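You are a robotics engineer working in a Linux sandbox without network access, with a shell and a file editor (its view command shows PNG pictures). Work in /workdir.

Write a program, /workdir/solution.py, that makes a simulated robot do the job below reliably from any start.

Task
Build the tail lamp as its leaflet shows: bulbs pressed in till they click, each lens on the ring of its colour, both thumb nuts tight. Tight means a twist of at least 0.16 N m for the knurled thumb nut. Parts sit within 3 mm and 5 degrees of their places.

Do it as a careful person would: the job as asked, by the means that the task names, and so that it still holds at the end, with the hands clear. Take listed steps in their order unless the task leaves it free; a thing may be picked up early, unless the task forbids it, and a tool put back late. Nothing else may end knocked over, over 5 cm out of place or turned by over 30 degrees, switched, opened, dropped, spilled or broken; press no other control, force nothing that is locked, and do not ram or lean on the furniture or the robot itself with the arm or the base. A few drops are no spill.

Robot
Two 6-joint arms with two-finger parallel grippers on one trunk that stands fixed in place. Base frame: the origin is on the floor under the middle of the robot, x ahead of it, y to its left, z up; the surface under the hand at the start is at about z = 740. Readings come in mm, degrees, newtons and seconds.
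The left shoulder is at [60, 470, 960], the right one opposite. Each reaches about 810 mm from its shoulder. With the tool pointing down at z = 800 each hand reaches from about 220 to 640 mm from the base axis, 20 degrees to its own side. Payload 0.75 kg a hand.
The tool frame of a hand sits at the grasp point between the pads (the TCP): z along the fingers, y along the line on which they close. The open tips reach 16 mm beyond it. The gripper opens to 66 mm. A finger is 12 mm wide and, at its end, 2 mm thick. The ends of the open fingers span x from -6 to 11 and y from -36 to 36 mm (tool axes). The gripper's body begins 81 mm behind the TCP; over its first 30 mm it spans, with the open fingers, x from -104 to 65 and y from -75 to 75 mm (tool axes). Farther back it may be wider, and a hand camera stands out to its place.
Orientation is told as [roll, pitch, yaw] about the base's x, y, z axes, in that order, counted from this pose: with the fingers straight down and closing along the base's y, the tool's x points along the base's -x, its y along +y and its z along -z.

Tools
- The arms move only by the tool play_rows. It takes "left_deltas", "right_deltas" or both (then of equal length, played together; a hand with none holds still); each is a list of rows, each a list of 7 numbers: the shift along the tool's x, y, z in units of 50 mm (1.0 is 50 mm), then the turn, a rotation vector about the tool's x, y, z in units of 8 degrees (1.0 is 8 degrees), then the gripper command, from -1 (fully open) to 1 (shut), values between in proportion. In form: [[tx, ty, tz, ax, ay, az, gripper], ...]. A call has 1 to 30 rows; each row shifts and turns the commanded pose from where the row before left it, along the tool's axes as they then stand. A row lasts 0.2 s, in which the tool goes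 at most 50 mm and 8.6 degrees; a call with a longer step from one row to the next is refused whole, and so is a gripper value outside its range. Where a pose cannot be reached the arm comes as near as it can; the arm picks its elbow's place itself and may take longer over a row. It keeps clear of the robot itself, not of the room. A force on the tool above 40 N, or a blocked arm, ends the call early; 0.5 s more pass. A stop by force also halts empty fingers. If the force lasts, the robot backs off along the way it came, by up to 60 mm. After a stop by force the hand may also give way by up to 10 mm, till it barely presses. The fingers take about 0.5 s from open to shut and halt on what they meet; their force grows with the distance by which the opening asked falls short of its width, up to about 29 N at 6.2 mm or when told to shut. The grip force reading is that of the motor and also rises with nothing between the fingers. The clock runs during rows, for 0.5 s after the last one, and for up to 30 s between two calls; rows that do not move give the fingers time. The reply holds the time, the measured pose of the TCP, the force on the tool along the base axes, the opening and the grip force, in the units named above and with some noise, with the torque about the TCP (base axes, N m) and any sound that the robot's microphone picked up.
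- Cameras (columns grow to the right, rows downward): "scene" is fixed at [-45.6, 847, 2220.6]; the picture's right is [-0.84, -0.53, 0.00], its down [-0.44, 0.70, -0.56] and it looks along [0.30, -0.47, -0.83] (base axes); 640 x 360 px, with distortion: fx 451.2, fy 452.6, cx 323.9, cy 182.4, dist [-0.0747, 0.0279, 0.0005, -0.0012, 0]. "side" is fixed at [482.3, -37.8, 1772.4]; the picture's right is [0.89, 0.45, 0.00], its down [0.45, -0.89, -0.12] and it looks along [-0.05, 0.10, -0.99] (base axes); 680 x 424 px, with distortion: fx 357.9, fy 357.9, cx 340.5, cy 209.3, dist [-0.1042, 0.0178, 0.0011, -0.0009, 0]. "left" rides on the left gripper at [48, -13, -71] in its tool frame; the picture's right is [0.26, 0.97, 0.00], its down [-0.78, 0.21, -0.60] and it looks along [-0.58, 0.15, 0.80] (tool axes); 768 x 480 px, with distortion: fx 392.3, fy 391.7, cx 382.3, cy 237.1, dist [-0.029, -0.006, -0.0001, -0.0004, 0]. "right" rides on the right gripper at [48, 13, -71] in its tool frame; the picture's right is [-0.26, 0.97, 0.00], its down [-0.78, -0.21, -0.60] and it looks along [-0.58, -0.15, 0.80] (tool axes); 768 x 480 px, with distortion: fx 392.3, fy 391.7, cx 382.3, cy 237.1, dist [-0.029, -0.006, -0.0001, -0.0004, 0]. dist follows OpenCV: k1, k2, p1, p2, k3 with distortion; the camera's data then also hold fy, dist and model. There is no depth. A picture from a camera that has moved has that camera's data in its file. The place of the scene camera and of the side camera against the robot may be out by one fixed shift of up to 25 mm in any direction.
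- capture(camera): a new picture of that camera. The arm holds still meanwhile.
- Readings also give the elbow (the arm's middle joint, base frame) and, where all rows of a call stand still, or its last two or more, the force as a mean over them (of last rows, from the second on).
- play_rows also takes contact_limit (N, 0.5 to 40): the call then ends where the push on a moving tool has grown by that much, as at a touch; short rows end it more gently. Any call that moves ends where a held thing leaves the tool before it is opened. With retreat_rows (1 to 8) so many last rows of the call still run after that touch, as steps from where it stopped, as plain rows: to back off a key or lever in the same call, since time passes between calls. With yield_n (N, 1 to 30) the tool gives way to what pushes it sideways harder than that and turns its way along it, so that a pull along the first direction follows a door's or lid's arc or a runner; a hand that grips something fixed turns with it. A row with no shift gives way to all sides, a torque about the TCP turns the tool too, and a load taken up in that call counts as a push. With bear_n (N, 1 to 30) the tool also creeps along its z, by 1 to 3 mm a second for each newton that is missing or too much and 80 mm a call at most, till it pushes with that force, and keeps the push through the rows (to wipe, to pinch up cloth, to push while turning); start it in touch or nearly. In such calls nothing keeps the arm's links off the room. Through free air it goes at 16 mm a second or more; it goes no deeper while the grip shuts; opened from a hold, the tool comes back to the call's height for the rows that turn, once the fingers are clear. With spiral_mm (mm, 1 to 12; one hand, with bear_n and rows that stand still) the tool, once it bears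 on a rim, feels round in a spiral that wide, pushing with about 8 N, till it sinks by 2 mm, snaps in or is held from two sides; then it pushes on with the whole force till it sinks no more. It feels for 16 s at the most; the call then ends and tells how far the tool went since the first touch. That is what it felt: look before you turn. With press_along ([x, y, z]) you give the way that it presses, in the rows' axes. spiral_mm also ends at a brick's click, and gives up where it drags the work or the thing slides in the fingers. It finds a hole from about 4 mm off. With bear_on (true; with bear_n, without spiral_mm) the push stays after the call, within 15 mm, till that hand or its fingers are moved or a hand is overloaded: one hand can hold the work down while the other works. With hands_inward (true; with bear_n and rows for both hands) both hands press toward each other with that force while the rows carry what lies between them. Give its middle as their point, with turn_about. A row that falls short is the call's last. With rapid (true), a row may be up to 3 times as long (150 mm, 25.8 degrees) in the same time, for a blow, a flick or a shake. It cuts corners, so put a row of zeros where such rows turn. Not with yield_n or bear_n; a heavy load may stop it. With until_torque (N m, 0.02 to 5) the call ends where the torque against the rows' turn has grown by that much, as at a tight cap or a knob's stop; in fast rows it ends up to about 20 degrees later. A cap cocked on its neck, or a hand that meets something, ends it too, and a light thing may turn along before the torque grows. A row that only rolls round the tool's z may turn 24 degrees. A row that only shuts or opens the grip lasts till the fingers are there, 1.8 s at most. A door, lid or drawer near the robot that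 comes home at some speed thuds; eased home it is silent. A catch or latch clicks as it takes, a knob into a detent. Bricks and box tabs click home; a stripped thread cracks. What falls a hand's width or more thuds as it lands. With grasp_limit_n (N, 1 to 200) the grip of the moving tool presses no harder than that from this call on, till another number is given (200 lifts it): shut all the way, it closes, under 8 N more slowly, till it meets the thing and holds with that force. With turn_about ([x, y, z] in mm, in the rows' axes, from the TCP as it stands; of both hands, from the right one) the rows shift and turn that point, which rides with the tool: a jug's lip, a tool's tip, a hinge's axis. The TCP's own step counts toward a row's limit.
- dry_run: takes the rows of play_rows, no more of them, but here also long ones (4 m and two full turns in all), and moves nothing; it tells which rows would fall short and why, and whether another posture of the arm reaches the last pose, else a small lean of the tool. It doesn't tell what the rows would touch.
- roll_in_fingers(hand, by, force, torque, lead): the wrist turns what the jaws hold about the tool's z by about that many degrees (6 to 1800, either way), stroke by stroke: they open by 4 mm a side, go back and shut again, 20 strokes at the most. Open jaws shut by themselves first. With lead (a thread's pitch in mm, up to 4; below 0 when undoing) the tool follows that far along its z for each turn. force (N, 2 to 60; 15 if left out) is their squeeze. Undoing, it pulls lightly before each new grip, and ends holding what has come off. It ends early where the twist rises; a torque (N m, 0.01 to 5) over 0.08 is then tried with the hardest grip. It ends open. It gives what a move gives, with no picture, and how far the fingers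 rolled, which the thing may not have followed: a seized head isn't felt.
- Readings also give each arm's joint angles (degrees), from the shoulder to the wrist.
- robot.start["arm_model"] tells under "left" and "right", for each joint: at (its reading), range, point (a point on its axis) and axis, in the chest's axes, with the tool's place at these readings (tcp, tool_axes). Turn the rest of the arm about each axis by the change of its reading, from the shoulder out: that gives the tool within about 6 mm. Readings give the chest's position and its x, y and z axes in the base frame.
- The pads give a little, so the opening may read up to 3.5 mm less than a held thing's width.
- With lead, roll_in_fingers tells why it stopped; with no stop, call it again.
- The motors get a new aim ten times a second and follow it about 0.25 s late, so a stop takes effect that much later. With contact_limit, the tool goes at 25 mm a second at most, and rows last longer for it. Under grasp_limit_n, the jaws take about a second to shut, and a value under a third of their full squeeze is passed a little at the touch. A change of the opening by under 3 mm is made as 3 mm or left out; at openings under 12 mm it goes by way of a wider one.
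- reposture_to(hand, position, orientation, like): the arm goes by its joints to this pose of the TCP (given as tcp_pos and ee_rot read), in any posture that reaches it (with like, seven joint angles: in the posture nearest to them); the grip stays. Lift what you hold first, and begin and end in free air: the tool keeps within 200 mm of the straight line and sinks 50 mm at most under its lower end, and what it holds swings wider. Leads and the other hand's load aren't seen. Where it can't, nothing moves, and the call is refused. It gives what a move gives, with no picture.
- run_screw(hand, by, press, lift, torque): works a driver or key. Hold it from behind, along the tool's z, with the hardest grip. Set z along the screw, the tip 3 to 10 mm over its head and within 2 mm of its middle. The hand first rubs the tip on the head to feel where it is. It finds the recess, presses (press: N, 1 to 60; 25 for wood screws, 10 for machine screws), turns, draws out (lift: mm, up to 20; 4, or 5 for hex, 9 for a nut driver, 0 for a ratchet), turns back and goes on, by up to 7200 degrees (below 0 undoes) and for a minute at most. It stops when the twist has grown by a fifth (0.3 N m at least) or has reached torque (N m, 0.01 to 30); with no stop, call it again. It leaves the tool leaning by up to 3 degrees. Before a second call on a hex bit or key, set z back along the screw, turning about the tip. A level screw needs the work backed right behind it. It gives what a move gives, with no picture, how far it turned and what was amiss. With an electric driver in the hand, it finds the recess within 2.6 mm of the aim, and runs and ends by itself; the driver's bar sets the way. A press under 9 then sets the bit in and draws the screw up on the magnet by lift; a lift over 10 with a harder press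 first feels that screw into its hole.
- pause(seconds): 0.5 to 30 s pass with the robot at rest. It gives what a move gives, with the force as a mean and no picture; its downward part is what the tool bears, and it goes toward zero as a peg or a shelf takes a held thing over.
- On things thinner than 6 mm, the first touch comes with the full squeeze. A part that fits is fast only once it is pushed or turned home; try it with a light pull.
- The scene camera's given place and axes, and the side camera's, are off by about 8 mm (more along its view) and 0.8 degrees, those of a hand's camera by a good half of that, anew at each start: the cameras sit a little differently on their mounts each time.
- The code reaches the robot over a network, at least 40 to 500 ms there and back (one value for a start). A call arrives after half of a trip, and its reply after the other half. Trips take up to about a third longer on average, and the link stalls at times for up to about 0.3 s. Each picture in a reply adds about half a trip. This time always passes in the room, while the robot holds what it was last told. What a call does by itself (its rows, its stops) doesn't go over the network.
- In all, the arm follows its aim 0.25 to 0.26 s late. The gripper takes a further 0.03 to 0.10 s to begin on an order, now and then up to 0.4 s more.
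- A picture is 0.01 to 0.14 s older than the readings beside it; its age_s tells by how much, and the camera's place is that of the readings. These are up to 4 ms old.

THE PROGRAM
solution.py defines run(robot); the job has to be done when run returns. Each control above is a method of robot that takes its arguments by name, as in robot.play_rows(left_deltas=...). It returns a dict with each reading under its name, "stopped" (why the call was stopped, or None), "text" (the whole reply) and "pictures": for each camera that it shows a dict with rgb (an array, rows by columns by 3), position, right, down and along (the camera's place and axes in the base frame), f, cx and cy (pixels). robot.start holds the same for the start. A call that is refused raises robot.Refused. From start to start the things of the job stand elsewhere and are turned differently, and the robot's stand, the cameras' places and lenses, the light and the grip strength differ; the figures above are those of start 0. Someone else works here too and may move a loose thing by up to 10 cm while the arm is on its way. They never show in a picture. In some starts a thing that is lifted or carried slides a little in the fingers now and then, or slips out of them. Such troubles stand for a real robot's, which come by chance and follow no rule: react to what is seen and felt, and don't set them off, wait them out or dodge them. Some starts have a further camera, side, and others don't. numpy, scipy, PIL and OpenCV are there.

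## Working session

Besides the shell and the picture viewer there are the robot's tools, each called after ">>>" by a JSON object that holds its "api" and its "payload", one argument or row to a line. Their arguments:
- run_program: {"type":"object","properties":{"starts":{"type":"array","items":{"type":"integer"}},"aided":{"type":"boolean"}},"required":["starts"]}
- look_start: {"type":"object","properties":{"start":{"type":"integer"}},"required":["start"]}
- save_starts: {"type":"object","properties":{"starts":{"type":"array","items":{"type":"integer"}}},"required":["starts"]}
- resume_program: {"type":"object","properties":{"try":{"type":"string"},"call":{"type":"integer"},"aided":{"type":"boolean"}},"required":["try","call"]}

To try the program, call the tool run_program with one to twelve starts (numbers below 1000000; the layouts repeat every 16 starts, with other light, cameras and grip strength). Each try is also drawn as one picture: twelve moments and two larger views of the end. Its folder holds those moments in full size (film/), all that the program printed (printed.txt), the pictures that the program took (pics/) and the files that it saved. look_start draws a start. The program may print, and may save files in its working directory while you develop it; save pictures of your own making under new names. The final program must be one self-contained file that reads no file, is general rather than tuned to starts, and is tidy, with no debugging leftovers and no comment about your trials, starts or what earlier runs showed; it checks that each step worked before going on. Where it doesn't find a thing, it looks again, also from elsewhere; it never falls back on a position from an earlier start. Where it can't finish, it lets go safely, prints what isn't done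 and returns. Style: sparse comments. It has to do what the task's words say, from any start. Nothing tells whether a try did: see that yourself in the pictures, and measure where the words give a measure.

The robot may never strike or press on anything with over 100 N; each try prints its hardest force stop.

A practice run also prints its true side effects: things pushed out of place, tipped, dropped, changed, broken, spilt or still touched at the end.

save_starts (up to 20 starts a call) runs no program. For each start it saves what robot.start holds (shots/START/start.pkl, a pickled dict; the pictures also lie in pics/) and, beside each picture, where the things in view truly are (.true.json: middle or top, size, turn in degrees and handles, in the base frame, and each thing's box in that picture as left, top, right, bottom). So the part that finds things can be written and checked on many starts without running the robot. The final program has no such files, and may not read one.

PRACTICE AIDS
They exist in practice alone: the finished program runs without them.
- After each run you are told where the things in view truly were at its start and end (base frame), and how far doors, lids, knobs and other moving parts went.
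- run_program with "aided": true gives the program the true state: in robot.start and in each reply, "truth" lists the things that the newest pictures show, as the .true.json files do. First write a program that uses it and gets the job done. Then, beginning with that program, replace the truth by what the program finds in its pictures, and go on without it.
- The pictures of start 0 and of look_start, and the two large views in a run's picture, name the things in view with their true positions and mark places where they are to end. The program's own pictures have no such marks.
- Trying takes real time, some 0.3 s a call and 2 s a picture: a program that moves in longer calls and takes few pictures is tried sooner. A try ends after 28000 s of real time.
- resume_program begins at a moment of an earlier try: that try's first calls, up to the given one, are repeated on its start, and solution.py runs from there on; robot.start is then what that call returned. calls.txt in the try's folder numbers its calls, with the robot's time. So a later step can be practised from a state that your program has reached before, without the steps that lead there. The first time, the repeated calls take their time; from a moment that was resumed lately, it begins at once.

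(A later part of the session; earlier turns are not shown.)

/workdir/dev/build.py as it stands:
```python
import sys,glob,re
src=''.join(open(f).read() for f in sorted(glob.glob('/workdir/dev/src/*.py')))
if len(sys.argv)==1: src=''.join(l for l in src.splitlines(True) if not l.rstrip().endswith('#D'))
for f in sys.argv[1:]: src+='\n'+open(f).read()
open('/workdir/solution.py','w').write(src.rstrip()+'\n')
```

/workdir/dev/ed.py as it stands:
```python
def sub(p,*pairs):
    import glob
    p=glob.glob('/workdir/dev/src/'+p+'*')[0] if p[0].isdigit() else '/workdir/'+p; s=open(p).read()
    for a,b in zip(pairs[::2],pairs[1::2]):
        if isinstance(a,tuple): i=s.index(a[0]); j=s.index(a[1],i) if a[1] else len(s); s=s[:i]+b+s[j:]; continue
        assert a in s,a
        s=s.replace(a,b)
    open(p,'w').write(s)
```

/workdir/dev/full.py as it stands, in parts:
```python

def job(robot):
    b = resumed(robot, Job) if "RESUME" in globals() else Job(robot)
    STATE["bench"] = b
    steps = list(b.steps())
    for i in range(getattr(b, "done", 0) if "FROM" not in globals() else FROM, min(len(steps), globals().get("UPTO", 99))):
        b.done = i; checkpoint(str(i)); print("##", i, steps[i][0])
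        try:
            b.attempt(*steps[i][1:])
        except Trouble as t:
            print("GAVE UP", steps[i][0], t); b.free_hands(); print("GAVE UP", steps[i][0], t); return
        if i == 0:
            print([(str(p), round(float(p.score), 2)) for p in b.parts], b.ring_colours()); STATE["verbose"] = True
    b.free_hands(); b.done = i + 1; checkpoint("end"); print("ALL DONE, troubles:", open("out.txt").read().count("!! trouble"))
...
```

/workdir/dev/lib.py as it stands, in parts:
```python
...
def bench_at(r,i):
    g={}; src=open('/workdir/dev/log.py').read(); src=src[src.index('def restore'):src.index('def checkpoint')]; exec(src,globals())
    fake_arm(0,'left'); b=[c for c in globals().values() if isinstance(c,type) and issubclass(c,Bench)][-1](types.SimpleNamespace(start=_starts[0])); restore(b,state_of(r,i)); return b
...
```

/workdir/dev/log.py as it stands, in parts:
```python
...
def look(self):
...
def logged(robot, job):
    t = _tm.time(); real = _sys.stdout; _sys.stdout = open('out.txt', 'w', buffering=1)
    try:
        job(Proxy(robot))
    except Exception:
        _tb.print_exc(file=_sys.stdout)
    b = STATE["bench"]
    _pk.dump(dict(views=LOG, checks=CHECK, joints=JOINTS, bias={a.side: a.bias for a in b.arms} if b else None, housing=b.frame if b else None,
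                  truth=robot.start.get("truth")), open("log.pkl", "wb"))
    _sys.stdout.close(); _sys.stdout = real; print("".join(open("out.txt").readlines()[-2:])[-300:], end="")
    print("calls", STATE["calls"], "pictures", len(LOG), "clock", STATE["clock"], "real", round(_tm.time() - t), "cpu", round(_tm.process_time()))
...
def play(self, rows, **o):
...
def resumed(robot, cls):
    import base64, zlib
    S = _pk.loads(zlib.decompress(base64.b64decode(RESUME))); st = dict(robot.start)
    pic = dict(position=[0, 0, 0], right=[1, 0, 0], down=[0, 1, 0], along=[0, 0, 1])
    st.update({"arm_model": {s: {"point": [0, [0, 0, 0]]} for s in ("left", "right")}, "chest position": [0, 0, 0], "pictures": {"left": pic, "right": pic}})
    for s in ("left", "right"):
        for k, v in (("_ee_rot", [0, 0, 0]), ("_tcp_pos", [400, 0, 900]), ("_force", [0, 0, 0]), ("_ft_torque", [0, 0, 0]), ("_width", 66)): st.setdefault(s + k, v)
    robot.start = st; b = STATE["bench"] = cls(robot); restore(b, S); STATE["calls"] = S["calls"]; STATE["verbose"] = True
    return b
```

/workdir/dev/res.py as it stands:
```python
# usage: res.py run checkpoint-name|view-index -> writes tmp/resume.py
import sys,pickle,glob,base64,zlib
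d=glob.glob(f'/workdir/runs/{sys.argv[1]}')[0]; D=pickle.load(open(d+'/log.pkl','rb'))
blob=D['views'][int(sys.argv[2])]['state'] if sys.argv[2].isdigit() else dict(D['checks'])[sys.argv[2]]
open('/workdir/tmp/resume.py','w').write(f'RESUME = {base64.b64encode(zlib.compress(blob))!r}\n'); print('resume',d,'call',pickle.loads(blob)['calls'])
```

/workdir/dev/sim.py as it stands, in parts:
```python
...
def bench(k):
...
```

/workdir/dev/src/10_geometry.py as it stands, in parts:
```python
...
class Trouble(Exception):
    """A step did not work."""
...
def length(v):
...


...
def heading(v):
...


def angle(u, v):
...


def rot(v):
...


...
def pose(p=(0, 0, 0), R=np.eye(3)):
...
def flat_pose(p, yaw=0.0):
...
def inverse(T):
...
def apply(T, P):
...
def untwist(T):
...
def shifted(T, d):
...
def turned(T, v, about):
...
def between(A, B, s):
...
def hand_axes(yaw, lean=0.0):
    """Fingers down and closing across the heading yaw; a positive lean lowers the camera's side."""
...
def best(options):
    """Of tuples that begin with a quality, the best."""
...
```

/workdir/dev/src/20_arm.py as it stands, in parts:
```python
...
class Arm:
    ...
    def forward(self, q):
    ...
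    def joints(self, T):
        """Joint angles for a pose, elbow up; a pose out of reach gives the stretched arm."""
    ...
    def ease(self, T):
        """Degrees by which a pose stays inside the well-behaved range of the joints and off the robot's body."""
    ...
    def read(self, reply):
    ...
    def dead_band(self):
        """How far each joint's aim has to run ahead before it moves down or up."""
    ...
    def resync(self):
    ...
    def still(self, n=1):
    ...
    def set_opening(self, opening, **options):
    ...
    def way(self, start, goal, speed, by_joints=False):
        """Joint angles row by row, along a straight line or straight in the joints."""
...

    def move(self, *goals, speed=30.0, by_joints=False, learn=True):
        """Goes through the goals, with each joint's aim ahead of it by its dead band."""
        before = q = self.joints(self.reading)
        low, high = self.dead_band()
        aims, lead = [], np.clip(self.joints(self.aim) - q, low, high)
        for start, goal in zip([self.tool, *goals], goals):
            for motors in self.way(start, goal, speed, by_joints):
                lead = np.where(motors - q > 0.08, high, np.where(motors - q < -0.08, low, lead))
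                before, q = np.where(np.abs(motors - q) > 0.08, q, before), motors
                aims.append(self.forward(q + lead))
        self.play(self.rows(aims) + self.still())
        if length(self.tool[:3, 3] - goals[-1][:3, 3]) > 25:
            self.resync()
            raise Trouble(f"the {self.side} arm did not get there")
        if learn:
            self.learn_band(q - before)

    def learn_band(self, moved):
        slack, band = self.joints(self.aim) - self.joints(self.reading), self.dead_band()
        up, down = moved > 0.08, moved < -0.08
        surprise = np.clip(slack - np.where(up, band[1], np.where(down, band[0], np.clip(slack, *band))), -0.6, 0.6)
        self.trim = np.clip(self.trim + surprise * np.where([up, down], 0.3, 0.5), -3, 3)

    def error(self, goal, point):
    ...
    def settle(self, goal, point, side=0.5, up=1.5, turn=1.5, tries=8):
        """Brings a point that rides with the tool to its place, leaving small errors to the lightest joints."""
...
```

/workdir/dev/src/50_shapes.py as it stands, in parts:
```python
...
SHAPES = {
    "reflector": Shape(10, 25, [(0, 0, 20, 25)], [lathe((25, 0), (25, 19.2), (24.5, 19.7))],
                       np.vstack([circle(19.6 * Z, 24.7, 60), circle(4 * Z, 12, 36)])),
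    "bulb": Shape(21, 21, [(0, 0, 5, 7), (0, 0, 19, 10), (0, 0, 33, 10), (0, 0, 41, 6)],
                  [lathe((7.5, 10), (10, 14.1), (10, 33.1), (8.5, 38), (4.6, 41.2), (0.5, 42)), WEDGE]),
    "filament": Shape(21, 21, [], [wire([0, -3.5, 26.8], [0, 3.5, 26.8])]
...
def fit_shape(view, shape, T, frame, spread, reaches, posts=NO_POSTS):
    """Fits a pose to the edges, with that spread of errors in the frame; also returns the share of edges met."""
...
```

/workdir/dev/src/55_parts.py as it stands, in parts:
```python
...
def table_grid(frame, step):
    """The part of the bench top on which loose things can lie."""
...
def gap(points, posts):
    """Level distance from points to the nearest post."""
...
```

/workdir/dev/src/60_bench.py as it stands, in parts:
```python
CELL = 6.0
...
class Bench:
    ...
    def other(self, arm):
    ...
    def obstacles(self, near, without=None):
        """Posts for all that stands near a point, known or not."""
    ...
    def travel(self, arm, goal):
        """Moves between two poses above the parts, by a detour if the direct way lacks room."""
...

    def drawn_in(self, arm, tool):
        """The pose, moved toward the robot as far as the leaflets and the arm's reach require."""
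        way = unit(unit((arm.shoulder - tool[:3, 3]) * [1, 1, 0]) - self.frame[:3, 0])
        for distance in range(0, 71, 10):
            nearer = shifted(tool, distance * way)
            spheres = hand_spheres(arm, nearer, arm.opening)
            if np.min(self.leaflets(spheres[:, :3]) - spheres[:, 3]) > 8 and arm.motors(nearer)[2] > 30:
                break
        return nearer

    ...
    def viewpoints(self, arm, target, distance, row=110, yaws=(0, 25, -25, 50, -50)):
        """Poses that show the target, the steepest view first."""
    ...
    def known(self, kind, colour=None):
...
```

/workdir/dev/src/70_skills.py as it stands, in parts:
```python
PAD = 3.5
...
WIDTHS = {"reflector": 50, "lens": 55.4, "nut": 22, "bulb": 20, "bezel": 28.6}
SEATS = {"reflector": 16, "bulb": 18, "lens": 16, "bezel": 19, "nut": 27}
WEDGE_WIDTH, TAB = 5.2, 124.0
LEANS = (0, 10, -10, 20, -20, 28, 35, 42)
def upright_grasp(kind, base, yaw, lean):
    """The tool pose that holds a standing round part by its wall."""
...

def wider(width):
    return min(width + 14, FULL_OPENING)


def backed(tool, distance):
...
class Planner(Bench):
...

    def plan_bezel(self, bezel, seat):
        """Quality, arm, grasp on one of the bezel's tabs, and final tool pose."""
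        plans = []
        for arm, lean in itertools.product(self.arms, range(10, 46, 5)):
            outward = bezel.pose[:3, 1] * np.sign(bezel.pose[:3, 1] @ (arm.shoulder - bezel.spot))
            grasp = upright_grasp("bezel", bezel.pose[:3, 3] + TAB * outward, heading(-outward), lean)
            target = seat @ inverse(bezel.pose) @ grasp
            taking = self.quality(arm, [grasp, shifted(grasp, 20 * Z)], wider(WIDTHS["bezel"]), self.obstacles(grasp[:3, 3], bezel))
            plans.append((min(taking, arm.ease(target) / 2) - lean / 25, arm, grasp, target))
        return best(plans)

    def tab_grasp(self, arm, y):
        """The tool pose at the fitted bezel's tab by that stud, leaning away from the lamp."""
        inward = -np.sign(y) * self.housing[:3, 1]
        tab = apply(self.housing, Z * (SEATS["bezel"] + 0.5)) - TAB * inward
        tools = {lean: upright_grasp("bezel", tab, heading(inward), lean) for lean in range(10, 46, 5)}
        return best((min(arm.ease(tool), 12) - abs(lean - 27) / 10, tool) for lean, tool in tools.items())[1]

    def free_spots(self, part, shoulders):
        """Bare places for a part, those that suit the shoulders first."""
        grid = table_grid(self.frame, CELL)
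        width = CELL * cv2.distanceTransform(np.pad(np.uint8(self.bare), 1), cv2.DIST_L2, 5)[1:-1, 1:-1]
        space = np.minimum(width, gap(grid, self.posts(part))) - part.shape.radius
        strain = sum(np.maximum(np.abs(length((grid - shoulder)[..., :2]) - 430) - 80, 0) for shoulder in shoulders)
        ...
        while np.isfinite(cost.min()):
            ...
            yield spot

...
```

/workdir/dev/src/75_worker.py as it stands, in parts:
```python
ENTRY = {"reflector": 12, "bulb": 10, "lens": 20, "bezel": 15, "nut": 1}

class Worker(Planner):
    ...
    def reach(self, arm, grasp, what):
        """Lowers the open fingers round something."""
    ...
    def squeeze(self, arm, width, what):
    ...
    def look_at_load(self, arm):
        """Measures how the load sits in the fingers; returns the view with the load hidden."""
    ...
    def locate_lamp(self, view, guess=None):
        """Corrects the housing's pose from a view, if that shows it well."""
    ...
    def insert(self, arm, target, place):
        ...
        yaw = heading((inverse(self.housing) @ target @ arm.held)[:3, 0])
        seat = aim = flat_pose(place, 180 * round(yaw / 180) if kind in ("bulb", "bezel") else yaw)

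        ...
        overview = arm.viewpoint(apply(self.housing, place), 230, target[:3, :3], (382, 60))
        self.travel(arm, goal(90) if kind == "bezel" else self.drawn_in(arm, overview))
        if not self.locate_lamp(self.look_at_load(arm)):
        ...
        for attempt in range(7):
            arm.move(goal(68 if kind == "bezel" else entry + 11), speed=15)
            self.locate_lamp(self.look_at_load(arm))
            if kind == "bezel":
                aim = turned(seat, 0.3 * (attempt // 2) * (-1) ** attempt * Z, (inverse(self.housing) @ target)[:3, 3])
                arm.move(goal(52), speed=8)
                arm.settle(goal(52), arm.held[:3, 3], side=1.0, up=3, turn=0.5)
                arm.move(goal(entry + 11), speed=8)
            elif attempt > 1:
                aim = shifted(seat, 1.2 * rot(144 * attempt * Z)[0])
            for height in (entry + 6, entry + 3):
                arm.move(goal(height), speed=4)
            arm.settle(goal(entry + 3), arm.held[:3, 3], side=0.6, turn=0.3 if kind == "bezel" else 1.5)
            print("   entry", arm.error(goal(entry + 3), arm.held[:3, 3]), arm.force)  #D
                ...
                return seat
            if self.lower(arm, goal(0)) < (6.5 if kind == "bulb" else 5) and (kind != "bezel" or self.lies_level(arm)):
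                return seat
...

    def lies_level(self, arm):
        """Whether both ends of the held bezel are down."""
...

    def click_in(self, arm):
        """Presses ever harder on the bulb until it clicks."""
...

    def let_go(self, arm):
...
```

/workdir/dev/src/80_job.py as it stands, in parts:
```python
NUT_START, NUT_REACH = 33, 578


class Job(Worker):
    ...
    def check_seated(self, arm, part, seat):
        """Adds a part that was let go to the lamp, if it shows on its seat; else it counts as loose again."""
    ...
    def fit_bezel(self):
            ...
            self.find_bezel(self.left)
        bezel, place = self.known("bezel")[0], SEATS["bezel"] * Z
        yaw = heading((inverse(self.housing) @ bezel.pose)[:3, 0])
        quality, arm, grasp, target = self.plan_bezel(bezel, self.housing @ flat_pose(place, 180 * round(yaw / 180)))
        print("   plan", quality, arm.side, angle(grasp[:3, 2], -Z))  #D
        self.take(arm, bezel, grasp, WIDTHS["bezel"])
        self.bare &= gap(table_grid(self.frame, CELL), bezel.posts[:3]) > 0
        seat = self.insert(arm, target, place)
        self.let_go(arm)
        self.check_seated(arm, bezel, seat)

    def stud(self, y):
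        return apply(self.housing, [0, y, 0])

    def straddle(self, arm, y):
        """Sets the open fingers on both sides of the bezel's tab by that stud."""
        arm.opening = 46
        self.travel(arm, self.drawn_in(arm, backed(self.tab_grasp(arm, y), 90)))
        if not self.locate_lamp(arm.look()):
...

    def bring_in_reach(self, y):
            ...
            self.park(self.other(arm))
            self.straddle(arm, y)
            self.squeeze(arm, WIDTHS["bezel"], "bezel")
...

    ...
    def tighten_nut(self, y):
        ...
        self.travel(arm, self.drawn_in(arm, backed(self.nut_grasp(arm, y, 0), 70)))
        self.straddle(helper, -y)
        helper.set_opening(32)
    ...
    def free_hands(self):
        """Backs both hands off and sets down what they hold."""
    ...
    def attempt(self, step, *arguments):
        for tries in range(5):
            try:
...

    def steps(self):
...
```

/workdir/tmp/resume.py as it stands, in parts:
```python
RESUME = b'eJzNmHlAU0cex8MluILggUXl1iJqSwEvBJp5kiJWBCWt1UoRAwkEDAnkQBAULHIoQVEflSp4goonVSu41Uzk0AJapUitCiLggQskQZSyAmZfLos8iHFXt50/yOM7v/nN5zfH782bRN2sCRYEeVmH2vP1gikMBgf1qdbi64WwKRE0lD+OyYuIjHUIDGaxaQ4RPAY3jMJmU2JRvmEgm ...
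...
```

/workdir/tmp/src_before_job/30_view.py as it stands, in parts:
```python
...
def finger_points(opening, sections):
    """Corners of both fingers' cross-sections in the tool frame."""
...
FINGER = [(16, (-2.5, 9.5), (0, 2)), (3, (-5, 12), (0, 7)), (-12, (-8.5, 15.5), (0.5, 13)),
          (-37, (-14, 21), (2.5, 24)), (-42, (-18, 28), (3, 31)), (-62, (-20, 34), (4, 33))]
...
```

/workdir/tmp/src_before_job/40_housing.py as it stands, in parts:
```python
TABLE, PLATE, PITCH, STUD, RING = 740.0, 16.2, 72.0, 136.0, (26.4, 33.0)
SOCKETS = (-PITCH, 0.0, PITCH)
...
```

```bash
cd /workdir && for s in 35 39; do echo "=== $s"; awk '/^## /{s=$2} s>=11' runs/022_start$s/out.txt | grep -v "^== \|^   width\|grasp error\|^   plans" | sed -E 's/ +/ /g; s/\[ /[/g; s/ \]/]/g; s/refit \[[^]]*\] //g' | awk '/^ view/{printf "%s %s %s:", $2,$4,$5; next} {print}' | cut -c1-100; done
```

```text
=== 35
## 11 starting the left nut
 relay 5.955832108058928 ['right', array([269.76, -146.6 , 758.5]), array([271.41, -4.69, 758.5])]
110 r take: spot nut None 0.95 0.95 [0.32 -0.1 -0.]
111 r take: spot nut None 0.81 0.81 [-0.28 0.17 -0.]
112 r look_at_load: in hand 0.91 [1.23 1.19 -0.7 3.91 -2.71 -0.06]
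 down [1.35 -1.86 1.95 -0.24 -0. -0.24] [-2.5 -4.7 0.6]
 down [0.63 0.33 -0.61 0.23 -0.18 -0.05] [-1.7 -3. 4.7]
 down [0.75 0.56 -0.62 0.32 -0.22 -0.05] [-0.1 -1.3 4.5]
113 l take: spot nut None 0.88 0.88 [-0.45 -1.07 -0.]
114 l take: spot nut None 0.83 0.83 [0.09 0.09 -0.]
115 l look_at_load: in hand 0.92 [1.17 -2.06 -1.9 -4.37 -1.11 0.37]
 lamp 0.72 [-1.44 2.22 0.03 -0. 0.01 0.01]
116 l look_at_load: in hand 0.94 [0.07 -0.04 0.14 -0.24 -0.08 0.02]
 lamp 0.45 [-3.65 -1.77 0.01 -0.1 0.15 -0.95]
 entry [0.38 0.02 0.59 -0.48 0.4 0.55] [0.2 -0.1 -0.3]
 stroke False 0.15 150 21.5 0.08 36.4
 stroke False 0.15 30 21.5 0.06 35.9
117 l check_seated: lamp 0.74 [9.13 -3.34 -0.2 0.1 -0.02 3.22]
 seated 0.93 [-0.05 0.04 0.81 -0.75 0.05 0.]
## 12 tightening the left nut
118 r straddle: lamp 0.72 [0.61 0.89 -0.39 0.02 0.01 0.22]
119 l tighten_nut: lamp 0.76 [-1.19 -0.82 -0.09 -0.01 -0. -0.49]
120 l tighten_nut: lamp 0.66 [0.42 -0.07 0.03 -0.01 -0. -0.1]
 stroke False 0.1 135 21.5 0.06 28.8
!! trouble: the nut was not gripped
121 r find_lamp: lamp 0.84 [18.36 11.54 -0.02 -0. 0. -7.65]
122 r straddle: lamp 0.77 [0.8 -0.3 -0.13 -0.04 0.02 0.18]
123 l tighten_nut: lamp 0.74 [-0.73 1.27 -0.04 -0.01 -0. -0.59]
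124 l tighten_nut: lamp 0.72 [0.24 -0.12 -0.08 -0.02 -0.01 0.04]
 stroke False 0.1 135 21.5 0.03 30.6
 stroke False 0.1 135 21.5 0.04 31.1
 stroke False 0.1 135 21.5 -0.03 30.6
 stroke False 0.1 135 21.5 0.01 31.1
 stroke False 0.1 135 21.5 0.02 30.7
 stroke False 0.1 135 21.5 0.04 30.3
 stroke False 0.1 135 21.5 0.05 30.9
 stroke True 0.1 -17 21.5 -0.15 30.8
125 l heave: nut 0.86 [3.27 -0.39 -0.09]
 stroke True 0.2 18 21.5 -0.08 29.3
126 l heave: nut 0.78 [0.33 0.21 -0.12]
 stroke False 0.3 23 21.5 0.18 29.6
127 l heave: nut 0.77 [1.02 0.16 0.05]
 stroke False 0.3 24 21.5 0.22 29.2
128 l heave: nut 0.82 [0.96 0.59 0.06]
 stroke False 0.3 23 21.5 0.18 29.6
129 l tighten_nut: lamp 0.76 [-0.56 0.66 -0.48 -0.02 -0.01 -0.52]
 seated 0.97 [-0.09 0.08 -0.2 -0. -0.01 0.]
## 13 starting the right nut
130 r take: spot nut None 0.94 0.94 [-0.8 0.5 0.]
131 r take: spot nut None 0.82 0.82 [0.03 -0.13 -0.]
132 r look_at_load: in hand 0.97 [-0.35 1.84 -1. 3.45 1.19 -0.04]
 lamp 0.74 [0.42 -0.13 0.07 0.01 -0.01 -0.21]
133 r look_at_load: in hand 0.95 [-0. 0.54 -0.61 1.08 0.33 -0.01]
 lamp 0.72 [-0.31 0.15 -0.22 0. -0. 0.08]
 entry [-0.28 -0.15 0.42 -0.28 0.12 0.15] [-1. -1. 0.8]
 stroke False 0.15 150 21.5 -0.01 33.3
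 stroke False 0.15 30 21.5 0.04 31.5
134 r check_seated: lamp 0.77 [0.14 0.25 0.85 -0.02 -0.01 -0.16]
 seated 0.91 [0.1 0.11 0.98 0.47 -0.11 -0.]
## 14 tightening the right nut
135 l straddle: lamp 0.74 [-0.62 -1.08 -0.23 -0.01 -0.01 -0.03]
136 r tighten_nut: lamp 0.72 [-0.18 0.82 -0.04 0. -0.01 0.24]
137 r tighten_nut: lamp 0.66 [0.08 0.15 0.14 0. -0.01 -0.07]
 stroke False 0.1 135 21.5 0.03 30.0
 stroke False 0.1 135 21.5 -0.02 28.6
 stroke False 0.1 135 21.5 -0.02 30.9
 stroke False 0.1 135 21.5 0.08 31.2
 stroke False 0.1 135 21.5 0.04 30.2
 stroke False 0.1 135 21.5 0.07 31.2
 stroke False 0.1 135 21.5 0.03 30.7
 stroke True 0.1 -31 21.5 -0.11 31.0
138 r heave: nut 0.81 [1.19 -0.43 -0.]
 stroke False 0.2 23 21.5 0.16 29.3
139 r heave: nut 0.86 [-0.16 0.54 -0.01]
 stroke False 0.2 23 21.5 0.05 30.7
140 r heave: nut 0.83 [0.06 0.23 -0.02]
 stroke False 0.2 23 21.5 0.21 28.7
141 r heave: nut 0.86 [-1.91 1.39 -0.05]
 stroke False 0.2 23 21.5 0.18 29.3
142 r heave: nut 0.82 [-3.08 0.23 -0.04]
 stroke True 0.2 5 21.8 -0.13 29.7
143 r heave: nut 0.79 [-0.4 0.19 -0.03]
 stroke False 0.3 23 21.8 0.1 29.7
144 r heave: nut 0.84 [-1.33 0.57 -0.04]
 stroke True 0.3 20 21.5 -0.06 29.3
145 r heave: nut 0.8 [-1.25 0.35 -0.09]
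 stroke False 0.3 23 21.5 0.28 31.2
146 r tighten_nut: lamp 0.78 [2.48 0.53 0.41 -0.07 -0. -2.48]
 seated 0.93 [-0.03 -0.04 0.77 0. -0.01 0.]
ALL DONE, troubles: 1
=== 39
## 11 starting the left nut
96 l take: spot nut None 0.97 0.97 [-0.05 0.14 -0.]
97 l take: spot nut None 0.83 0.84 [0.3 -0.01 0.]
98 l look_at_load: in hand 0.95 [1.52 -0.07 -0.64 -0.8 -3.65 0.04]
 lamp 0.79 [-0.29 0.13 -0.04 0. 0. 0.07]
99 l look_at_load: in hand 0.96 [0.38 -0.06 0. -0.28 -1.78 0.]
 lamp 0.65 [-0.24 0.88 -1.27 -0.2 0.03 -0.67]
 entry [0.43 0.29 -0.23 0.03 -0.12 0.02] [1.6 -1.2 -0.6]
 stroke False 0.15 150 21.6 0.03 33.9
 stroke False 0.15 30 21.3 0.02 32.7
100 l check_seated: lamp 0.74 [0.61 0.29 -0.73 0. -0. -0.2]
 seated 0.92 [-0.21 0.06 0.28 -0.43 -0.71 -0.]
## 12 tightening the left nut
101 r straddle: lamp 0.68 [0.8 1.86 -0.87 0.02 0.01 0.14]
102 l tighten_nut: lamp 0.82 [0.03 -1.49 -0.2 -0.01 -0.01 0.18]
103 l tighten_nut: lamp 0.72 [-0.43 -0.27 -0.19 -0.01 -0.01 -0.31]
 stroke False 0.1 135 21.3 0.0 29.6
 stroke False 0.1 135 21.3 0.05 29.5
 stroke False 0.1 135 21.3 0.05 29.6
 stroke False 0.1 135 21.3 0.06 29.9
 stroke False 0.1 135 21.3 0.03 29.7
 stroke False 0.1 135 21.6 0.06 29.4
 stroke False 0.1 135 21.6 0.04 29.0
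 stroke True 0.1 49 21.3 -0.12 30.1
104 l heave: nut 0.87 [3.16 0.42 0.09]
 stroke True 0.2 12 22.0 -0.1 29.9
105 l heave: nut 0.84 [2.31 1.29 -0.]
 stroke False 0.3 22 21.6 0.27 30.7
106 l heave: nut 0.85 [4.36 2.82 -0.09]
 stroke False 0.3 23 21.6 0.26 30.8
107 l heave: nut 0.89 [1.21 0.8 0.08]
 stroke False 0.3 22 21.6 0.18 30.0
108 l tighten_nut: lamp 0.76 [-7.09 -0.23 0.5 -0.24 -0.04 -3.47]
 seated 0.98 [0.03 0.15 0.03 -0.01 -0. -0.]
## 13 starting the right nut
109 r take: spot nut None 0.89 0.89 [0.56 -0.11 -0.]
110 r take: spot nut None 0.82 0.82 [0.13 0.4 -0.]
111 r look_at_load: in hand 0.98 [1.64 1.23 -1.18 2.56 -2.33 -0.03]
 lamp 0.68 [-0.05 0.26 0.17 -0.04 -0.03 0.69]
112 r look_at_load: in hand 0.9 [0.05 0.16 0.19 0.44 -0.39 0.01]
 lamp 0.56 [2.94 -0.02 -3.32 0.3 -0.07 -0.6]
 entry [0.98 1.25 1.58 0.04 0.17 -0.19] [-2.1 -1.7 -0.8]
 stroke False 0.15 150 22.0 0.07 33.4
 stroke False 0.15 30 22.0 0.03 32.7
113 r check_seated: lamp 0.78 [-0.79 -0.33 -0.21 0. -0. 0.47]
 seated 0.87 [0. -0.01 0.1 0.06 -0.28 0.]
## 14 tightening the right nut
114 l straddle: lamp 0.76 [-0.7 -0.25 0.02 0.03 0. 0.03]
115 r tighten_nut: lamp 0.69 [0.43 -0.16 0.2 0.01 -0.01 0.06]
116 r tighten_nut: lamp 0.6 [2.5 0.11 -0.33 0.03 -0.04 -0.71]
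 stroke False 0.1 135 22.0 0.03 30.2
 stroke False 0.1 135 21.8 -0.01 28.4
 stroke False 0.1 135 21.6 0.02 33.6
 stroke False 0.1 135 22.0 0.05 28.3
!! trouble: the nut was not gripped
117 l find_lamp: lamp 0.81 [-21.33 -5.58 -0.72 0.03 -0. -7.27]
118 l straddle: lamp 0.77 [-0.28 -0.64 -0.12 0.07 0.01 -0.08]
119 r tighten_nut: lamp 0.66 [1.66 0.74 -3. 0.37 0.16 -0.22]
120 r tighten_nut: lamp 0.67 [-1.05 -0.08 -0.59 0.62 -0.28 0.31]
 stroke False 0.1 135 22.0 0.07 30.4
 stroke False 0.1 135 22.0 0.04 30.1
 stroke False 0.1 135 22.0 0.0 30.5
 stroke False 0.1 135 21.6 0.1 29.0
 stroke True 0.1 -89 21.3 -0.14 30.2
121 r heave: nut 0.82 [-0.76 -1.99 -0.07]
 stroke False 0.2 23 21.6 0.14 29.1
122 r heave: nut 0.87 [-1.06 0.62 -0.01]
 stroke False 0.2 23 22.0 0.21 29.7
123 r heave: nut 0.85 [-2.78 1.46 0.04]
 stroke True 0.2 12 21.6 -0.07 30.1
124 r heave: nut 0.9 [-1.15 -0.61 -0.02]
 stroke False 0.3 24 21.6 0.28 29.8
125 r heave: nut 0.9 [-2.24 0.64 -0.01]
 stroke False 0.3 24 22.0 0.23 30.2
126 r heave: nut 0.85 [-2.52 1.12 -0.03]
 stroke True 0.3 22 21.6 -0.06 29.5
127 r tighten_nut: lamp 0.7 [4.43 0.36 -0.27 0.22 0.1 -2.69]
 seated 0.83 [-0.01 -0.19 0.13 0.01 -0.01 0.]
ALL DONE, troubles: 1
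```

```bash
cd /workdir && cp -r dev/src tmp/src_before_twohand && python - <<'E'
exec(open('dev/ed.py').read())
sub('dev/res.py',"D['views'][int(sys.argv[2])]['state'] if sys.argv[2].isdigit()","D['views'][int(sys.argv[2][1:])]['state'] if sys.argv[2][0]=='v'")
sub('20',('    def move(self','    def learn_band'),'''    def course(self, goals, speed, by_joints=False):
        """Rows through the goals, with each joint's aim ahead of it by its dead band; also each joint's last step."""
        before = q = self.joints(self.reading)
        low, high = self.dead_band()
        aims, lead = [], np.clip(self.joints(self.aim) - q, low, high)
        for start, goal in zip([self.tool, *goals], goals):
            for motors in self.way(start, goal, speed, by_joints):
                lead = np.where(motors - q > 0.08, high, np.where(motors - q < -0.08, low, lead))
                before, q = np.where(np.abs(motors - q) > 0.08, q, before), motors
                aims.append(self.forward(q + lead))
        return self.rows(aims) + self.still(), q - before

    def move(self, *goals, speed=30.0, by_joints=False, learn=True):
        rows, moved = self.course(goals, speed, by_joints)
        self.play(rows)
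        if length(self.tool[:3, 3] - goals[-1][:3, 3]) > 25:
            self.resync()
            raise Trouble(f"the {self.side} arm did not get there")
        if learn:
            self.learn_band(moved)

''')
sub('60','    def drawn_in(self','''    def move_both(self, goals, speed):
        """Moves the left and the right hand in step."""
        count = min(int(max(length((goal - arm.tool)[:3, 3]) for arm, goal in zip(self.arms, goals)) / speed) + 1, 25)
        left, right = (arm.course([between(arm.tool, goal, (i + 1) / count) for i in range(count)], 1000)[0]
                       for arm, goal in zip(self.arms, goals))
        reply = self.robot.play_rows(left_deltas=left + self.left.still(len(right) - len(left)),
                                     right_deltas=right + self.right.still(len(left) - len(right)))
        for arm in self.arms:
            arm.read(reply)
            if arm.stopped:
                arm.resync()
        if reply.get("stopped"):
            raise Trouble(f"the arms were stopped: {reply['stopped']}")

    def drawn_in(self''')
sub('70','WEDGE_WIDTH, TAB = 5.2, 124.0','WEDGE_WIDTH, TAB = 5.2, 122.0',
 'def wider(','''def tab_hold(bezel, arm, lean, depth=0.0):
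    """The tool pose at the bezel's tab on the arm's side, leaning away from the rings, with the tips that far below it."""
    outward = bezel[:3, 1] * np.sign(bezel[:3, 1] @ (arm.shoulder - bezel[:3, 3]))
    inward = np.cross(bezel[:3, 0], Z) * np.sign(np.cross(bezel[:3, 0], Z) @ -outward)
    tool = upright_grasp("bezel", apply(bezel, 4 * Z) + TAB * outward - 4 * Z, heading(inward), lean)
    return backed(tool, -depth / np.cos(np.radians(lean)))


def wider(''',
 ('    def plan_bezel','    def free_spots'),'''    def plan_bezel(self, bezel, seat):
        """Quality, arm, a deep grasp on one of the bezel's tabs, and final tool pose."""
        plans = []
        for arm, lean in itertools.product(self.arms, range(15, 46, 5)):
            grasp = tab_hold(bezel.pose, arm, lean, np.clip(bezel.pose[2, 3] - TABLE - 2, 0, 6))
            target = seat @ inverse(bezel.pose) @ grasp
            posts = self.obstacles(grasp[:3, 3], bezel)
            taking = self.quality(arm, [shifted(grasp, up * Z) for up in (4, 20)], wider(WIDTHS["bezel"]), posts)
            plans.append((min(taking, arm.ease(target) / 2) - lean / 25, arm, grasp, target))
        return best(plans)

    def tab_lean(self, arm):
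        """The lean with which the arm best reaches its tab of the fitted bezel."""
        seat = shifted(self.housing, SEATS["bezel"] * Z)
        return best((min(arm.ease(tab_hold(seat, arm, lean)), 12) - abs(lean - 22) / 10, lean) for lean in range(15, 46, 5))[1]

    def tab_grasp(self, arm):
        return tab_hold(shifted(self.housing, (SEATS["bezel"] + 0.5) * Z), arm, self.tab_lean(arm))

''')
sub('75','''        seat = aim = flat_pose(place, 180 * round(yaw / 180) if kind in ("bulb", "bezel") else yaw)''','''        seat = aim = flat_pose(place, 180 * round(yaw / 180) if kind == "bulb" else yaw)''',
 'goal(90) if kind == "bezel" else self.drawn_in(arm, overview)','self.drawn_in(arm, overview)',
 'goal(68 if kind == "bezel" else entry + 11)','goal(entry + 11)',
 ('            if kind == "bezel":\n                aim','                aim = shifted'),'            if attempt > 1:\n',
 ', turn=0.3 if kind == "bezel" else 1.5','',
 ' and (kind != "bezel" or self.lies_level(arm))','',
 '"bezel": 15, ','',
 ('    def lies_level','    def click_in'),'''    def watch_bezel(self, helper, arm):
        """Measures with the other hand's camera how the bezel hangs from its tab, about which it may tilt."""
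        view, pivot, options = helper.look(), arm.tool @ pose([PAD, 0, 7]), []
        for tilt in sorted(range(-6, 45, 2), key=abs):
            guess = turned(arm.carried, -tilt * pivot[:3, 1], pivot[:3, 3])
            options.append(fit_shape(view, SHAPES["bezel"], guess, pivot, [3, 3, 3, 1, 3, 1], (4, 2.5, 1.6, 1.2, 0.8))[::-1])
            if options[-1][0] > 0.7:
                break
        share, found = best(options)
        print("   watch", [round(float(o[0]), 2) for o in options], untwist(inverse(pivot) @ found @ inverse(arm.carried) @ pivot), apply(found, [STUD * Y, -STUD * Y])[:, 2] - TABLE)  #D
        if share < 0.45:
            raise Trouble("the bezel was not seen in the other hand")
        arm.held = inverse(arm.tool) @ found

    def hoist_bezel(self, arm, target):
        """Lifts the bezel until its free end is above the lenses too, and brings it over the lamp."""
        helper = self.other(arm)
        helper.opening = 46
        self.travel(helper, self.drawn_in(helper, backed(self.tab_grasp(helper), 110)))
        if not self.locate_lamp(helper.look()):
            raise Trouble("the housing was not seen")
        for _ in range(4):
            ring = min(apply(arm.carried, [PITCH * Y, -PITCH * Y]), key=lambda ring: length(ring - helper.shoulder))
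            for tool in itertools.islice(self.viewpoints(helper, ring, 270, 90, (0, 20, -20)), 1):
                self.travel(helper, tool)
            self.watch_bezel(helper, arm)
            lack = TABLE + 100 - apply(arm.carried, [STUD * Y, -STUD * Y])[:, 2].min()
            if lack > 0:
                arm.move(self.drawn_in(arm, shifted(arm.tool, min(lack, 60) * Z)), speed=12)
            if lack < 30:
                self.travel(helper, self.drawn_in(helper, backed(shifted(self.tab_grasp(helper), 80 * Z), 100)))
                arm.move(shifted(target, (arm.tool - target)[2, 3] * Z), speed=10)
                return
        raise Trouble("the bezel hangs too low")

    def join(self, helper, arm):
        """The second hand takes the bezel's free tab and lifts it level."""
        lean = self.tab_lean(helper)
        for distance in (60, 22):
            self.watch_bezel(helper, arm)
            helper.move(backed(tab_hold(arm.carried, helper, lean, 3), distance), speed=15)
        self.watch_bezel(helper, arm)
        self.reach(helper, tab_hold(arm.carried, helper, lean, 3), "bezel")
        self.squeeze(helper, WIDTHS["bezel"], "bezel")
        pivot, bezel = apply(arm.tool, [PAD, 0, 7]), arm.carried
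        slope = np.degrees(np.arcsin(np.cross(bezel[:3, 2], Z) @ arm.tool[:3, 1])) * arm.tool[:3, 1]
        print("   slope", slope)  #D
        helper.move(*[tab_hold(turned(bezel, share * slope, pivot), helper, lean, 3) for share in (0.33, 0.67, 1)], speed=8)
        level = turned(bezel, slope, pivot)
        for hand in self.arms:
            hand.load, hand.held = arm.load, inverse(hand.tool) @ level
            self.look_at_load(hand)

    def lower_bezel(self):
        """Both hands take the bezel down over the lenses, each with its tab's hole over its stud."""
        holes = [max(apply(arm.held, [STUD * Y, -STUD * Y]), key=lambda hole: -length(hole)) for arm in self.arms]
        axes = [hand_axes(heading(arm.mirror * self.housing[:3, 1]), angle(arm.tool[:3, 2], -Z)) for arm in self.arms]
        tips = [np.min((finger_points(29, FINGER[:1])[0] - hole) @ R[2]) for hole, R in zip(holes, axes)]
        floors = np.maximum(PLATE + 0.5 - np.array(tips), SEATS["bezel"])
        shifts = np.zeros((2, 3))
        print("   holes", holes, floors)  #D

        def goals(heights):
            return [pose(apply(self.housing, [0, -arm.mirror * STUD, height] + shift) - R @ hole, R)
                    for arm, hole, R, height, shift in zip(self.arms, holes, axes, np.broadcast_to(heights, 2), shifts)]

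        def go(heights, speed, settle=False):
            self.move_both(goals(heights), speed)
            for arm, goal, hole in zip(self.arms, goals(heights), holes) if settle else ():
                arm.settle(goal, hole, side=0.8, up=2.5, turn=2, tries=3)
            print("   both", heights, *[arm.error(goal, hole)[:3] for arm, goal, hole in zip(self.arms, goals(heights), holes)], self.left.force, self.right.force)  #D
            return np.array([apply(arm.tool, hole)[2] - TABLE for arm, hole in zip(self.arms, holes)])
        go(78, 10)
        go(68, 4, True)
        for height in (58, 48, 42):
            if go(height, 4).max() > height + 6:
                raise Trouble("the bezel does not go over the lenses")
        for attempt in range(1, 9):
            go(38, 3, True)
            stuck = go(27, 3) > 31.5
            if not stuck.any():
                go(floors, 3)
                return
            go(40, 3)
            shifts[stuck] = 1.6 * rot(135 * attempt * Z)[0]
        raise Trouble("the bezel does not go over the studs")

''')
sub('80',('        self.bare &= gap','    def stud('),'''        self.bare &= gap(table_grid(self.frame, CELL), bezel.posts[:3]) > 0
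        self.hoist_bezel(arm, target)
        self.join(self.other(arm), arm)
        self.lower_bezel()
        for hand in self.arms:
            hand.load = None
            hand.set_opening(40)
        for hand in self.arms:
            self.let_go(hand)
        self.check_seated(self.other(arm), bezel, seat)

''',
 '''        bezel, place = self.known("bezel")[0], SEATS["bezel"] * Z
''','''        bezel = self.known("bezel")[0]
''',
 '''        quality, arm, grasp, target = self.plan_bezel(bezel, self.housing @ flat_pose(place, 180 * round(yaw / 180)))''',
 '''        seat = flat_pose(SEATS["bezel"] * Z, 180 * round(yaw / 180))
        quality, arm, grasp, target = self.plan_bezel(bezel, self.housing @ seat)''',
 'self.tab_grasp(arm, y)','self.tab_grasp(arm)','def straddle(self, arm, y)','def straddle(self, arm)','''on both sides of the bezel's tab by that stud''','''on both sides of the bezel's tab''',
 'self.straddle(arm, y)','self.straddle(arm)','self.straddle(helper, -y)','self.straddle(helper)')
E
python - <<'E'
exec(open('/workdir/dev/sim.py').read())
for k in range(16):
    b=bench(k); bz=[p for p in b.parts if p.kind=='bezel'][0]
    for y in SOCKETS: b.lamp.members.append((SHAPES['lens'],pose([0,y,16])))
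    b.parts=[p for p in b.parts if p.kind in('bezel','nut')]
    yaw=heading((inverse(b.housing)@bz.pose)[:3,0]); seat=b.housing@flat_pose([0,0,19],180*round(yaw/180))
    q,arm,g,t=b.plan_bezel(bz,seat); h=b.other(arm)
    hi=shifted(g,76*Z); d=b.drawn_in(arm,hi)
    arm.reading=d; arm.load=bz; arm.held=inverse(g)@bz.pose
    ring = min(apply(arm.carried, [PITCH * Y, -PITCH * Y]), key=lambda ring: length(ring - h.shoulder))
    vp=next(b.viewpoints(h, ring, 270, 90, (0, 20, -20)),None)
    print(k,round(q,1),arm.side,round(angle(g[:3,2],-Z)),'helper lean',b.tab_lean(h),'ease',[round(h.ease(backed(shifted(b.tab_grasp(h),u*Z),w))) for u,w in((0,0),(80,0),(80,100),(180,0))],'drawn',(d-hi)[:3,3].round(),'vp',None if vp is None else (round(angle(vp[:3,2],-Z)),apply(inverse(b.housing),vp[:3,3]).round()))
E
```

```text
0 -12.4 left 35 helper lean 20 ease [13, 20, 29, 17] drawn [-29.   8.   0.] vp (25, array([   4., -131.,  244.]))
1 2.3 left 35 helper lean 20 ease [21, 28, 37, 34] drawn [-19.   5.   0.] vp (15, array([ 18., -95., 259.]))
2 5.4 right 15 helper lean 20 ease [25, 35, 48, 45] drawn [-29.  -8.   0.] vp (15, array([ 34.,  87., 261.]))
3 0.3 right 15 helper lean 20 ease [23, 31, 39, 37] drawn [-49. -11.   0.] vp (15, array([  4.,  77., 261.]))
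4 0.2 left 35 helper lean 20 ease [26, 34, 43, 40] drawn [-19.   6.   0.] vp (15, array([ 20., -54., 259.]))
5 5.4 left 15 helper lean 20 ease [16, 23, 33, 24] drawn [-10.   2.   0.] vp (25, array([  17., -119.,  244.]))
6 3.7 left 25 helper lean 40 ease [9, 17, 31, 23] drawn [-20.   4.   0.] vp (35, array([   5., -164.,  224.]))
7 5.4 left 15 helper lean 20 ease [24, 32, 41, 38] drawn [-30.   4.   0.] vp (25, array([  1., -19., 244.]))
8 5.4 right 15 helper lean 20 ease [23, 31, 41, 37] drawn [-10.  -3.   0.] vp (15, array([ 31., 108., 261.]))
9 5.4 left 15 helper lean 20 ease [22, 32, 46, 47] drawn [-28.   9.   0.] vp (5, array([ 55., -83., 269.]))
10 5.4 left 15 helper lean 20 ease [26, 34, 44, 41] drawn [-19.   5.   0.] vp (15, array([ 30., -74., 259.]))
11 5.4 left 15 helper lean 20 ease [22, 32, 44, 42] drawn [-19.   7.   0.] vp (15, array([  39., -127.,  259.]))
12 5.4 right 15 helper lean 30 ease [12, 19, 31, 21] drawn [-29.  -6.   0.] vp (25, array([ 10., 128., 246.]))
13 5.4 left 15 helper lean 20 ease [19, 26, 36, 31] drawn [-29.   6.   0.] vp (15, array([  23., -114.,  259.]))
14 3.9 right 35 helper lean 20 ease [28, 38, 47, 45] drawn [-19.  -6.   0.] vp (15, array([ 22.,  73., 261.]))
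15 5.4 right 15 helper lean 20 ease [26, 36, 46, 42] drawn [-29.  -8.   0.] vp (15, array([ 32.,  96., 261.]))
```

```bash
cd /workdir && cat > dev/res.py <<'E'
# usage: res.py run:checkpoint|run:vINDEX ... [NAME=value ...] -> writes tmp/resume.py and builds
import sys,pickle,glob,base64,zlib,os
blobs=[];extra=''
for a in sys.argv[1:]:
    if '=' in a: extra+=a+'\n'; continue
    n,c=a.split(':'); d=glob.glob(f'/workdir/runs/{n}*')[0]; D=pickle.load(open(d+'/log.pkl','rb'))
    blob=D['views'][int(c[1:])]['state'] if c[0]=='v' else dict(D['checks'])[c]
    blobs.append(base64.b64encode(zlib.compress(blob))); print('resume',os.path.basename(d),'call',pickle.loads(blob)['calls'])
open('/workdir/tmp/resume.py','w').write(f'RESUME = {blobs!r}\n'+extra)
os.system('cd /workdir && python dev/build.py dev/log.py tmp/resume.py '+os.environ.get('JOB','dev/full.py'))
E
python - <<'E'
exec(open('dev/ed.py').read())
sub('dev/log.py','S = _pk.loads(zlib.decompress(base64.b64decode(RESUME))); st = dict(robot.start)','''st = dict(robot.start)
    S = min((_pk.loads(zlib.decompress(base64.b64decode(r))) for r in RESUME), key=lambda S: min(length(S["arms"][s]["reading"][:3, 3] - st.get(s + "_tcp_pos", st.get("pictures", {}).get(s, {}).get("position", [0, 0, 0]) - (S["arms"][s]["reading"][:3, :3] @ S["arms"][s]["mount"][:3, 3]))) for s in ("left", "right")) if "left_tcp_pos" not in st else sum(length(S["arms"][s]["reading"][:3, 3] - st[s + "_tcp_pos"]) for s in ("left", "right")))
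    print("resumed at", S["calls"])''')
sub('dev/full.py','print("GAVE UP", steps[i][0], t); b.free_hands(); print("GAVE UP", steps[i][0], t); return','print("GAVE UP", steps[i][0], t); return')
sub('dev/log.py','''        _tb.print_exc(file=_sys.stdout)''','''        _tb.print_exc(file=_sys.stdout)''')
sub('80','for tries in range(5):','for tries in range(TRIES):','NUT_START, NUT_REACH = 33, 578','NUT_START, NUT_REACH = 33, 578\nTRIES = 5')
E
python dev/res.py 022_start32:10 022_start34:10 022_start35:10 UPTO=11 TRIES=1
```

```text
resume 022_start32 call 462
resume 022_start34 call 381
resume 022_start35 call 434
```

>>> {"api": "resume_program", "payload": {
  "try": "022_start34",
  "call": 381
}}

```text
start 34: the program ran to its end; ended at 615 s after 24 calls; force stops 0; side effects: tl bezel is still touched; picture: runs/023_start34/film.png
truly, at the start (base frame, mm): tail lamp housing middle [407.0, 1.0, 757.0], turned -94.0 degrees; lamp reflector middle [317.0, 224.0, 750.0], turned 40.0 degrees; orange lens middle [408.0, -372.0, 765.0], turned 90.0 degrees; lamp reflector middle [478.0, 229.0, 750.0], turned -36.0 degrees; red lens middle [292.0, -206.0, 765.0], turned -159.0 degrees; lamp reflector middle [403.0, 315.0, 750.0], turned -94.0 degrees; white lens middle [309.0, -351.0, 765.0], turned -32.0 degrees; chrome bezel middle [530.0, -23.0, 752.0], turned -95.0 degrees; wedge bulb middle [466.0, 319.0, 750.0], turned -58.0 degrees; wedge bulb middle [268.0, -61.0, 750.0], turned -149.0 degrees; wedge bulb middle [247.0, 15.0, 750.0], turned -94.0 degrees; knurled thumb nut middle [468.0, -229.0, 747.0], turned -116.0 degrees; knurled thumb nut middle [221.0, -336.0, 747.0], turned 146.0 degrees; tail lamp leaflet middle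 [698.0, 119.0, 873.0], turned -96.0 degrees; kit box leaflet middle [627.0, -403.0, 873.0], turned 85.0 degrees; dirty filter middle [383.0, -527.0, 762.0], turned -92.0 degrees
truly, at the end (base frame, mm): tail lamp housing middle [373.0, 0.0, 757.0], turned -81.0 degrees; lamp reflector middle [392.0, -70.0, 766.0], turned -24.0 degrees; orange lens middle [367.0, 73.0, 781.0], turned -148.0 degrees; lamp reflector middle [368.0, 72.0, 766.0], turned -37.0 degrees; red lens middle [380.0, 1.0, 781.0], turned -86.0 degrees; lamp reflector middle [381.0, 1.0, 766.0], turned -81.0 degrees; white lens middle [392.0, -70.0, 781.0], turned 43.0 degrees; chrome bezel middle [417.0, -10.0, 822.0], turned -97.0 degrees; wedge bulb middle [380.0, 1.0, 779.0], turned 99.0 degrees; wedge bulb middle [369.0, 72.0, 779.0], turned -80.0 degrees; wedge bulb middle [391.0, -70.0, 779.0], turned 99.0 degrees; knurled thumb nut middle [468.0, -229.0, 747.0], turned -116.0 degrees; knurled thumb nut middle [221.0, -336.0, 747.0], turned 146.0 degrees; kit box leaflet middle [627.0, -403.0, 873.0], turned 85.0 degrees; tail lamp leaflet middle [698.0, 119.0, 873.0], turned -96.0 degrees; dirty filter middle [383.0, -527.0, 762.0], turned -92.0 degrees
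truly, parts that move: blue kit box left lid wing turns from 90 (shut) to 0 (open) degrees: 0 at the start, 0 to 0 on the way, 0 at the end
!! trouble: the left arm did not get there
GAVE UP bezel the left arm did not get there
calls 405 pictures 5 clock 615.4 real 50 cpu 2
```

```bash
cd /workdir && cat runs/023_start34/out.txt | cut -c1-200; python dev/v.py 023_start34 3 0.6 0:5
```

```text
resumed at 381
== checkpoint 10 call 381 view 0 clock 0
## 10 bezel
   plan 5.4 right 15.000000000427692
  view 0 c383 r take fit_bezel
   refit [0.85]   spot bezel None 0.85 0.85 [ 0.45 -0.3  -0.43]
  view 1 c385 r take fit_bezel
   refit [0.77, 0.76, 0.75, 0.76]   spot bezel None 0.77 0.77 [ 0.02  0.12 -0.07]
   grasp error [ 1.09  0.11  1.24  0.25 -0.42  0.07] [-0.9  0.4 -1.2]
   width 29.4 [-1.04 -0.8  -0.24]
  view 2 c398 l hoist_bezel fit_bezel
   refit [0.75]   lamp 0.75 [ 0.37  0.78  0.11  0.04 -0.01  0.02]
  view 3 c400 l watch_bezel hoist_bezel
   watch [0.25, 0.26, 0.3, 0.23, 0.25, 0.3, 0.23, 0.29, 0.2, 0.26, 0.23, 0.26, 0.26, 0.27, 0.28, 0.18, 0.18, 0.13, 0.18, 0.27, 0.31, 0.42, 0.48, 0.31, 0.29, 0.17] [  0.18  -0.7    0.42  -0.11 -38.06  
  view 4 c404 l watch_bezel join
   watch [0.43, 0.41, 0.45, 0.39, 0.46, 0.36, 0.46, 0.49, 0.47, 0.44, 0.44, 0.45, 0.51, 0.48, 0.45, 0.45, 0.46, 0.46, 0.49, 0.48, 0.46, 0.46, 0.47, 0.47, 0.47, 0.46] [  1.23   0.21   0.57  -0.12 -18.1
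!! trouble: the left arm did not get there
GAVE UP bezel the left arm did not get there
```

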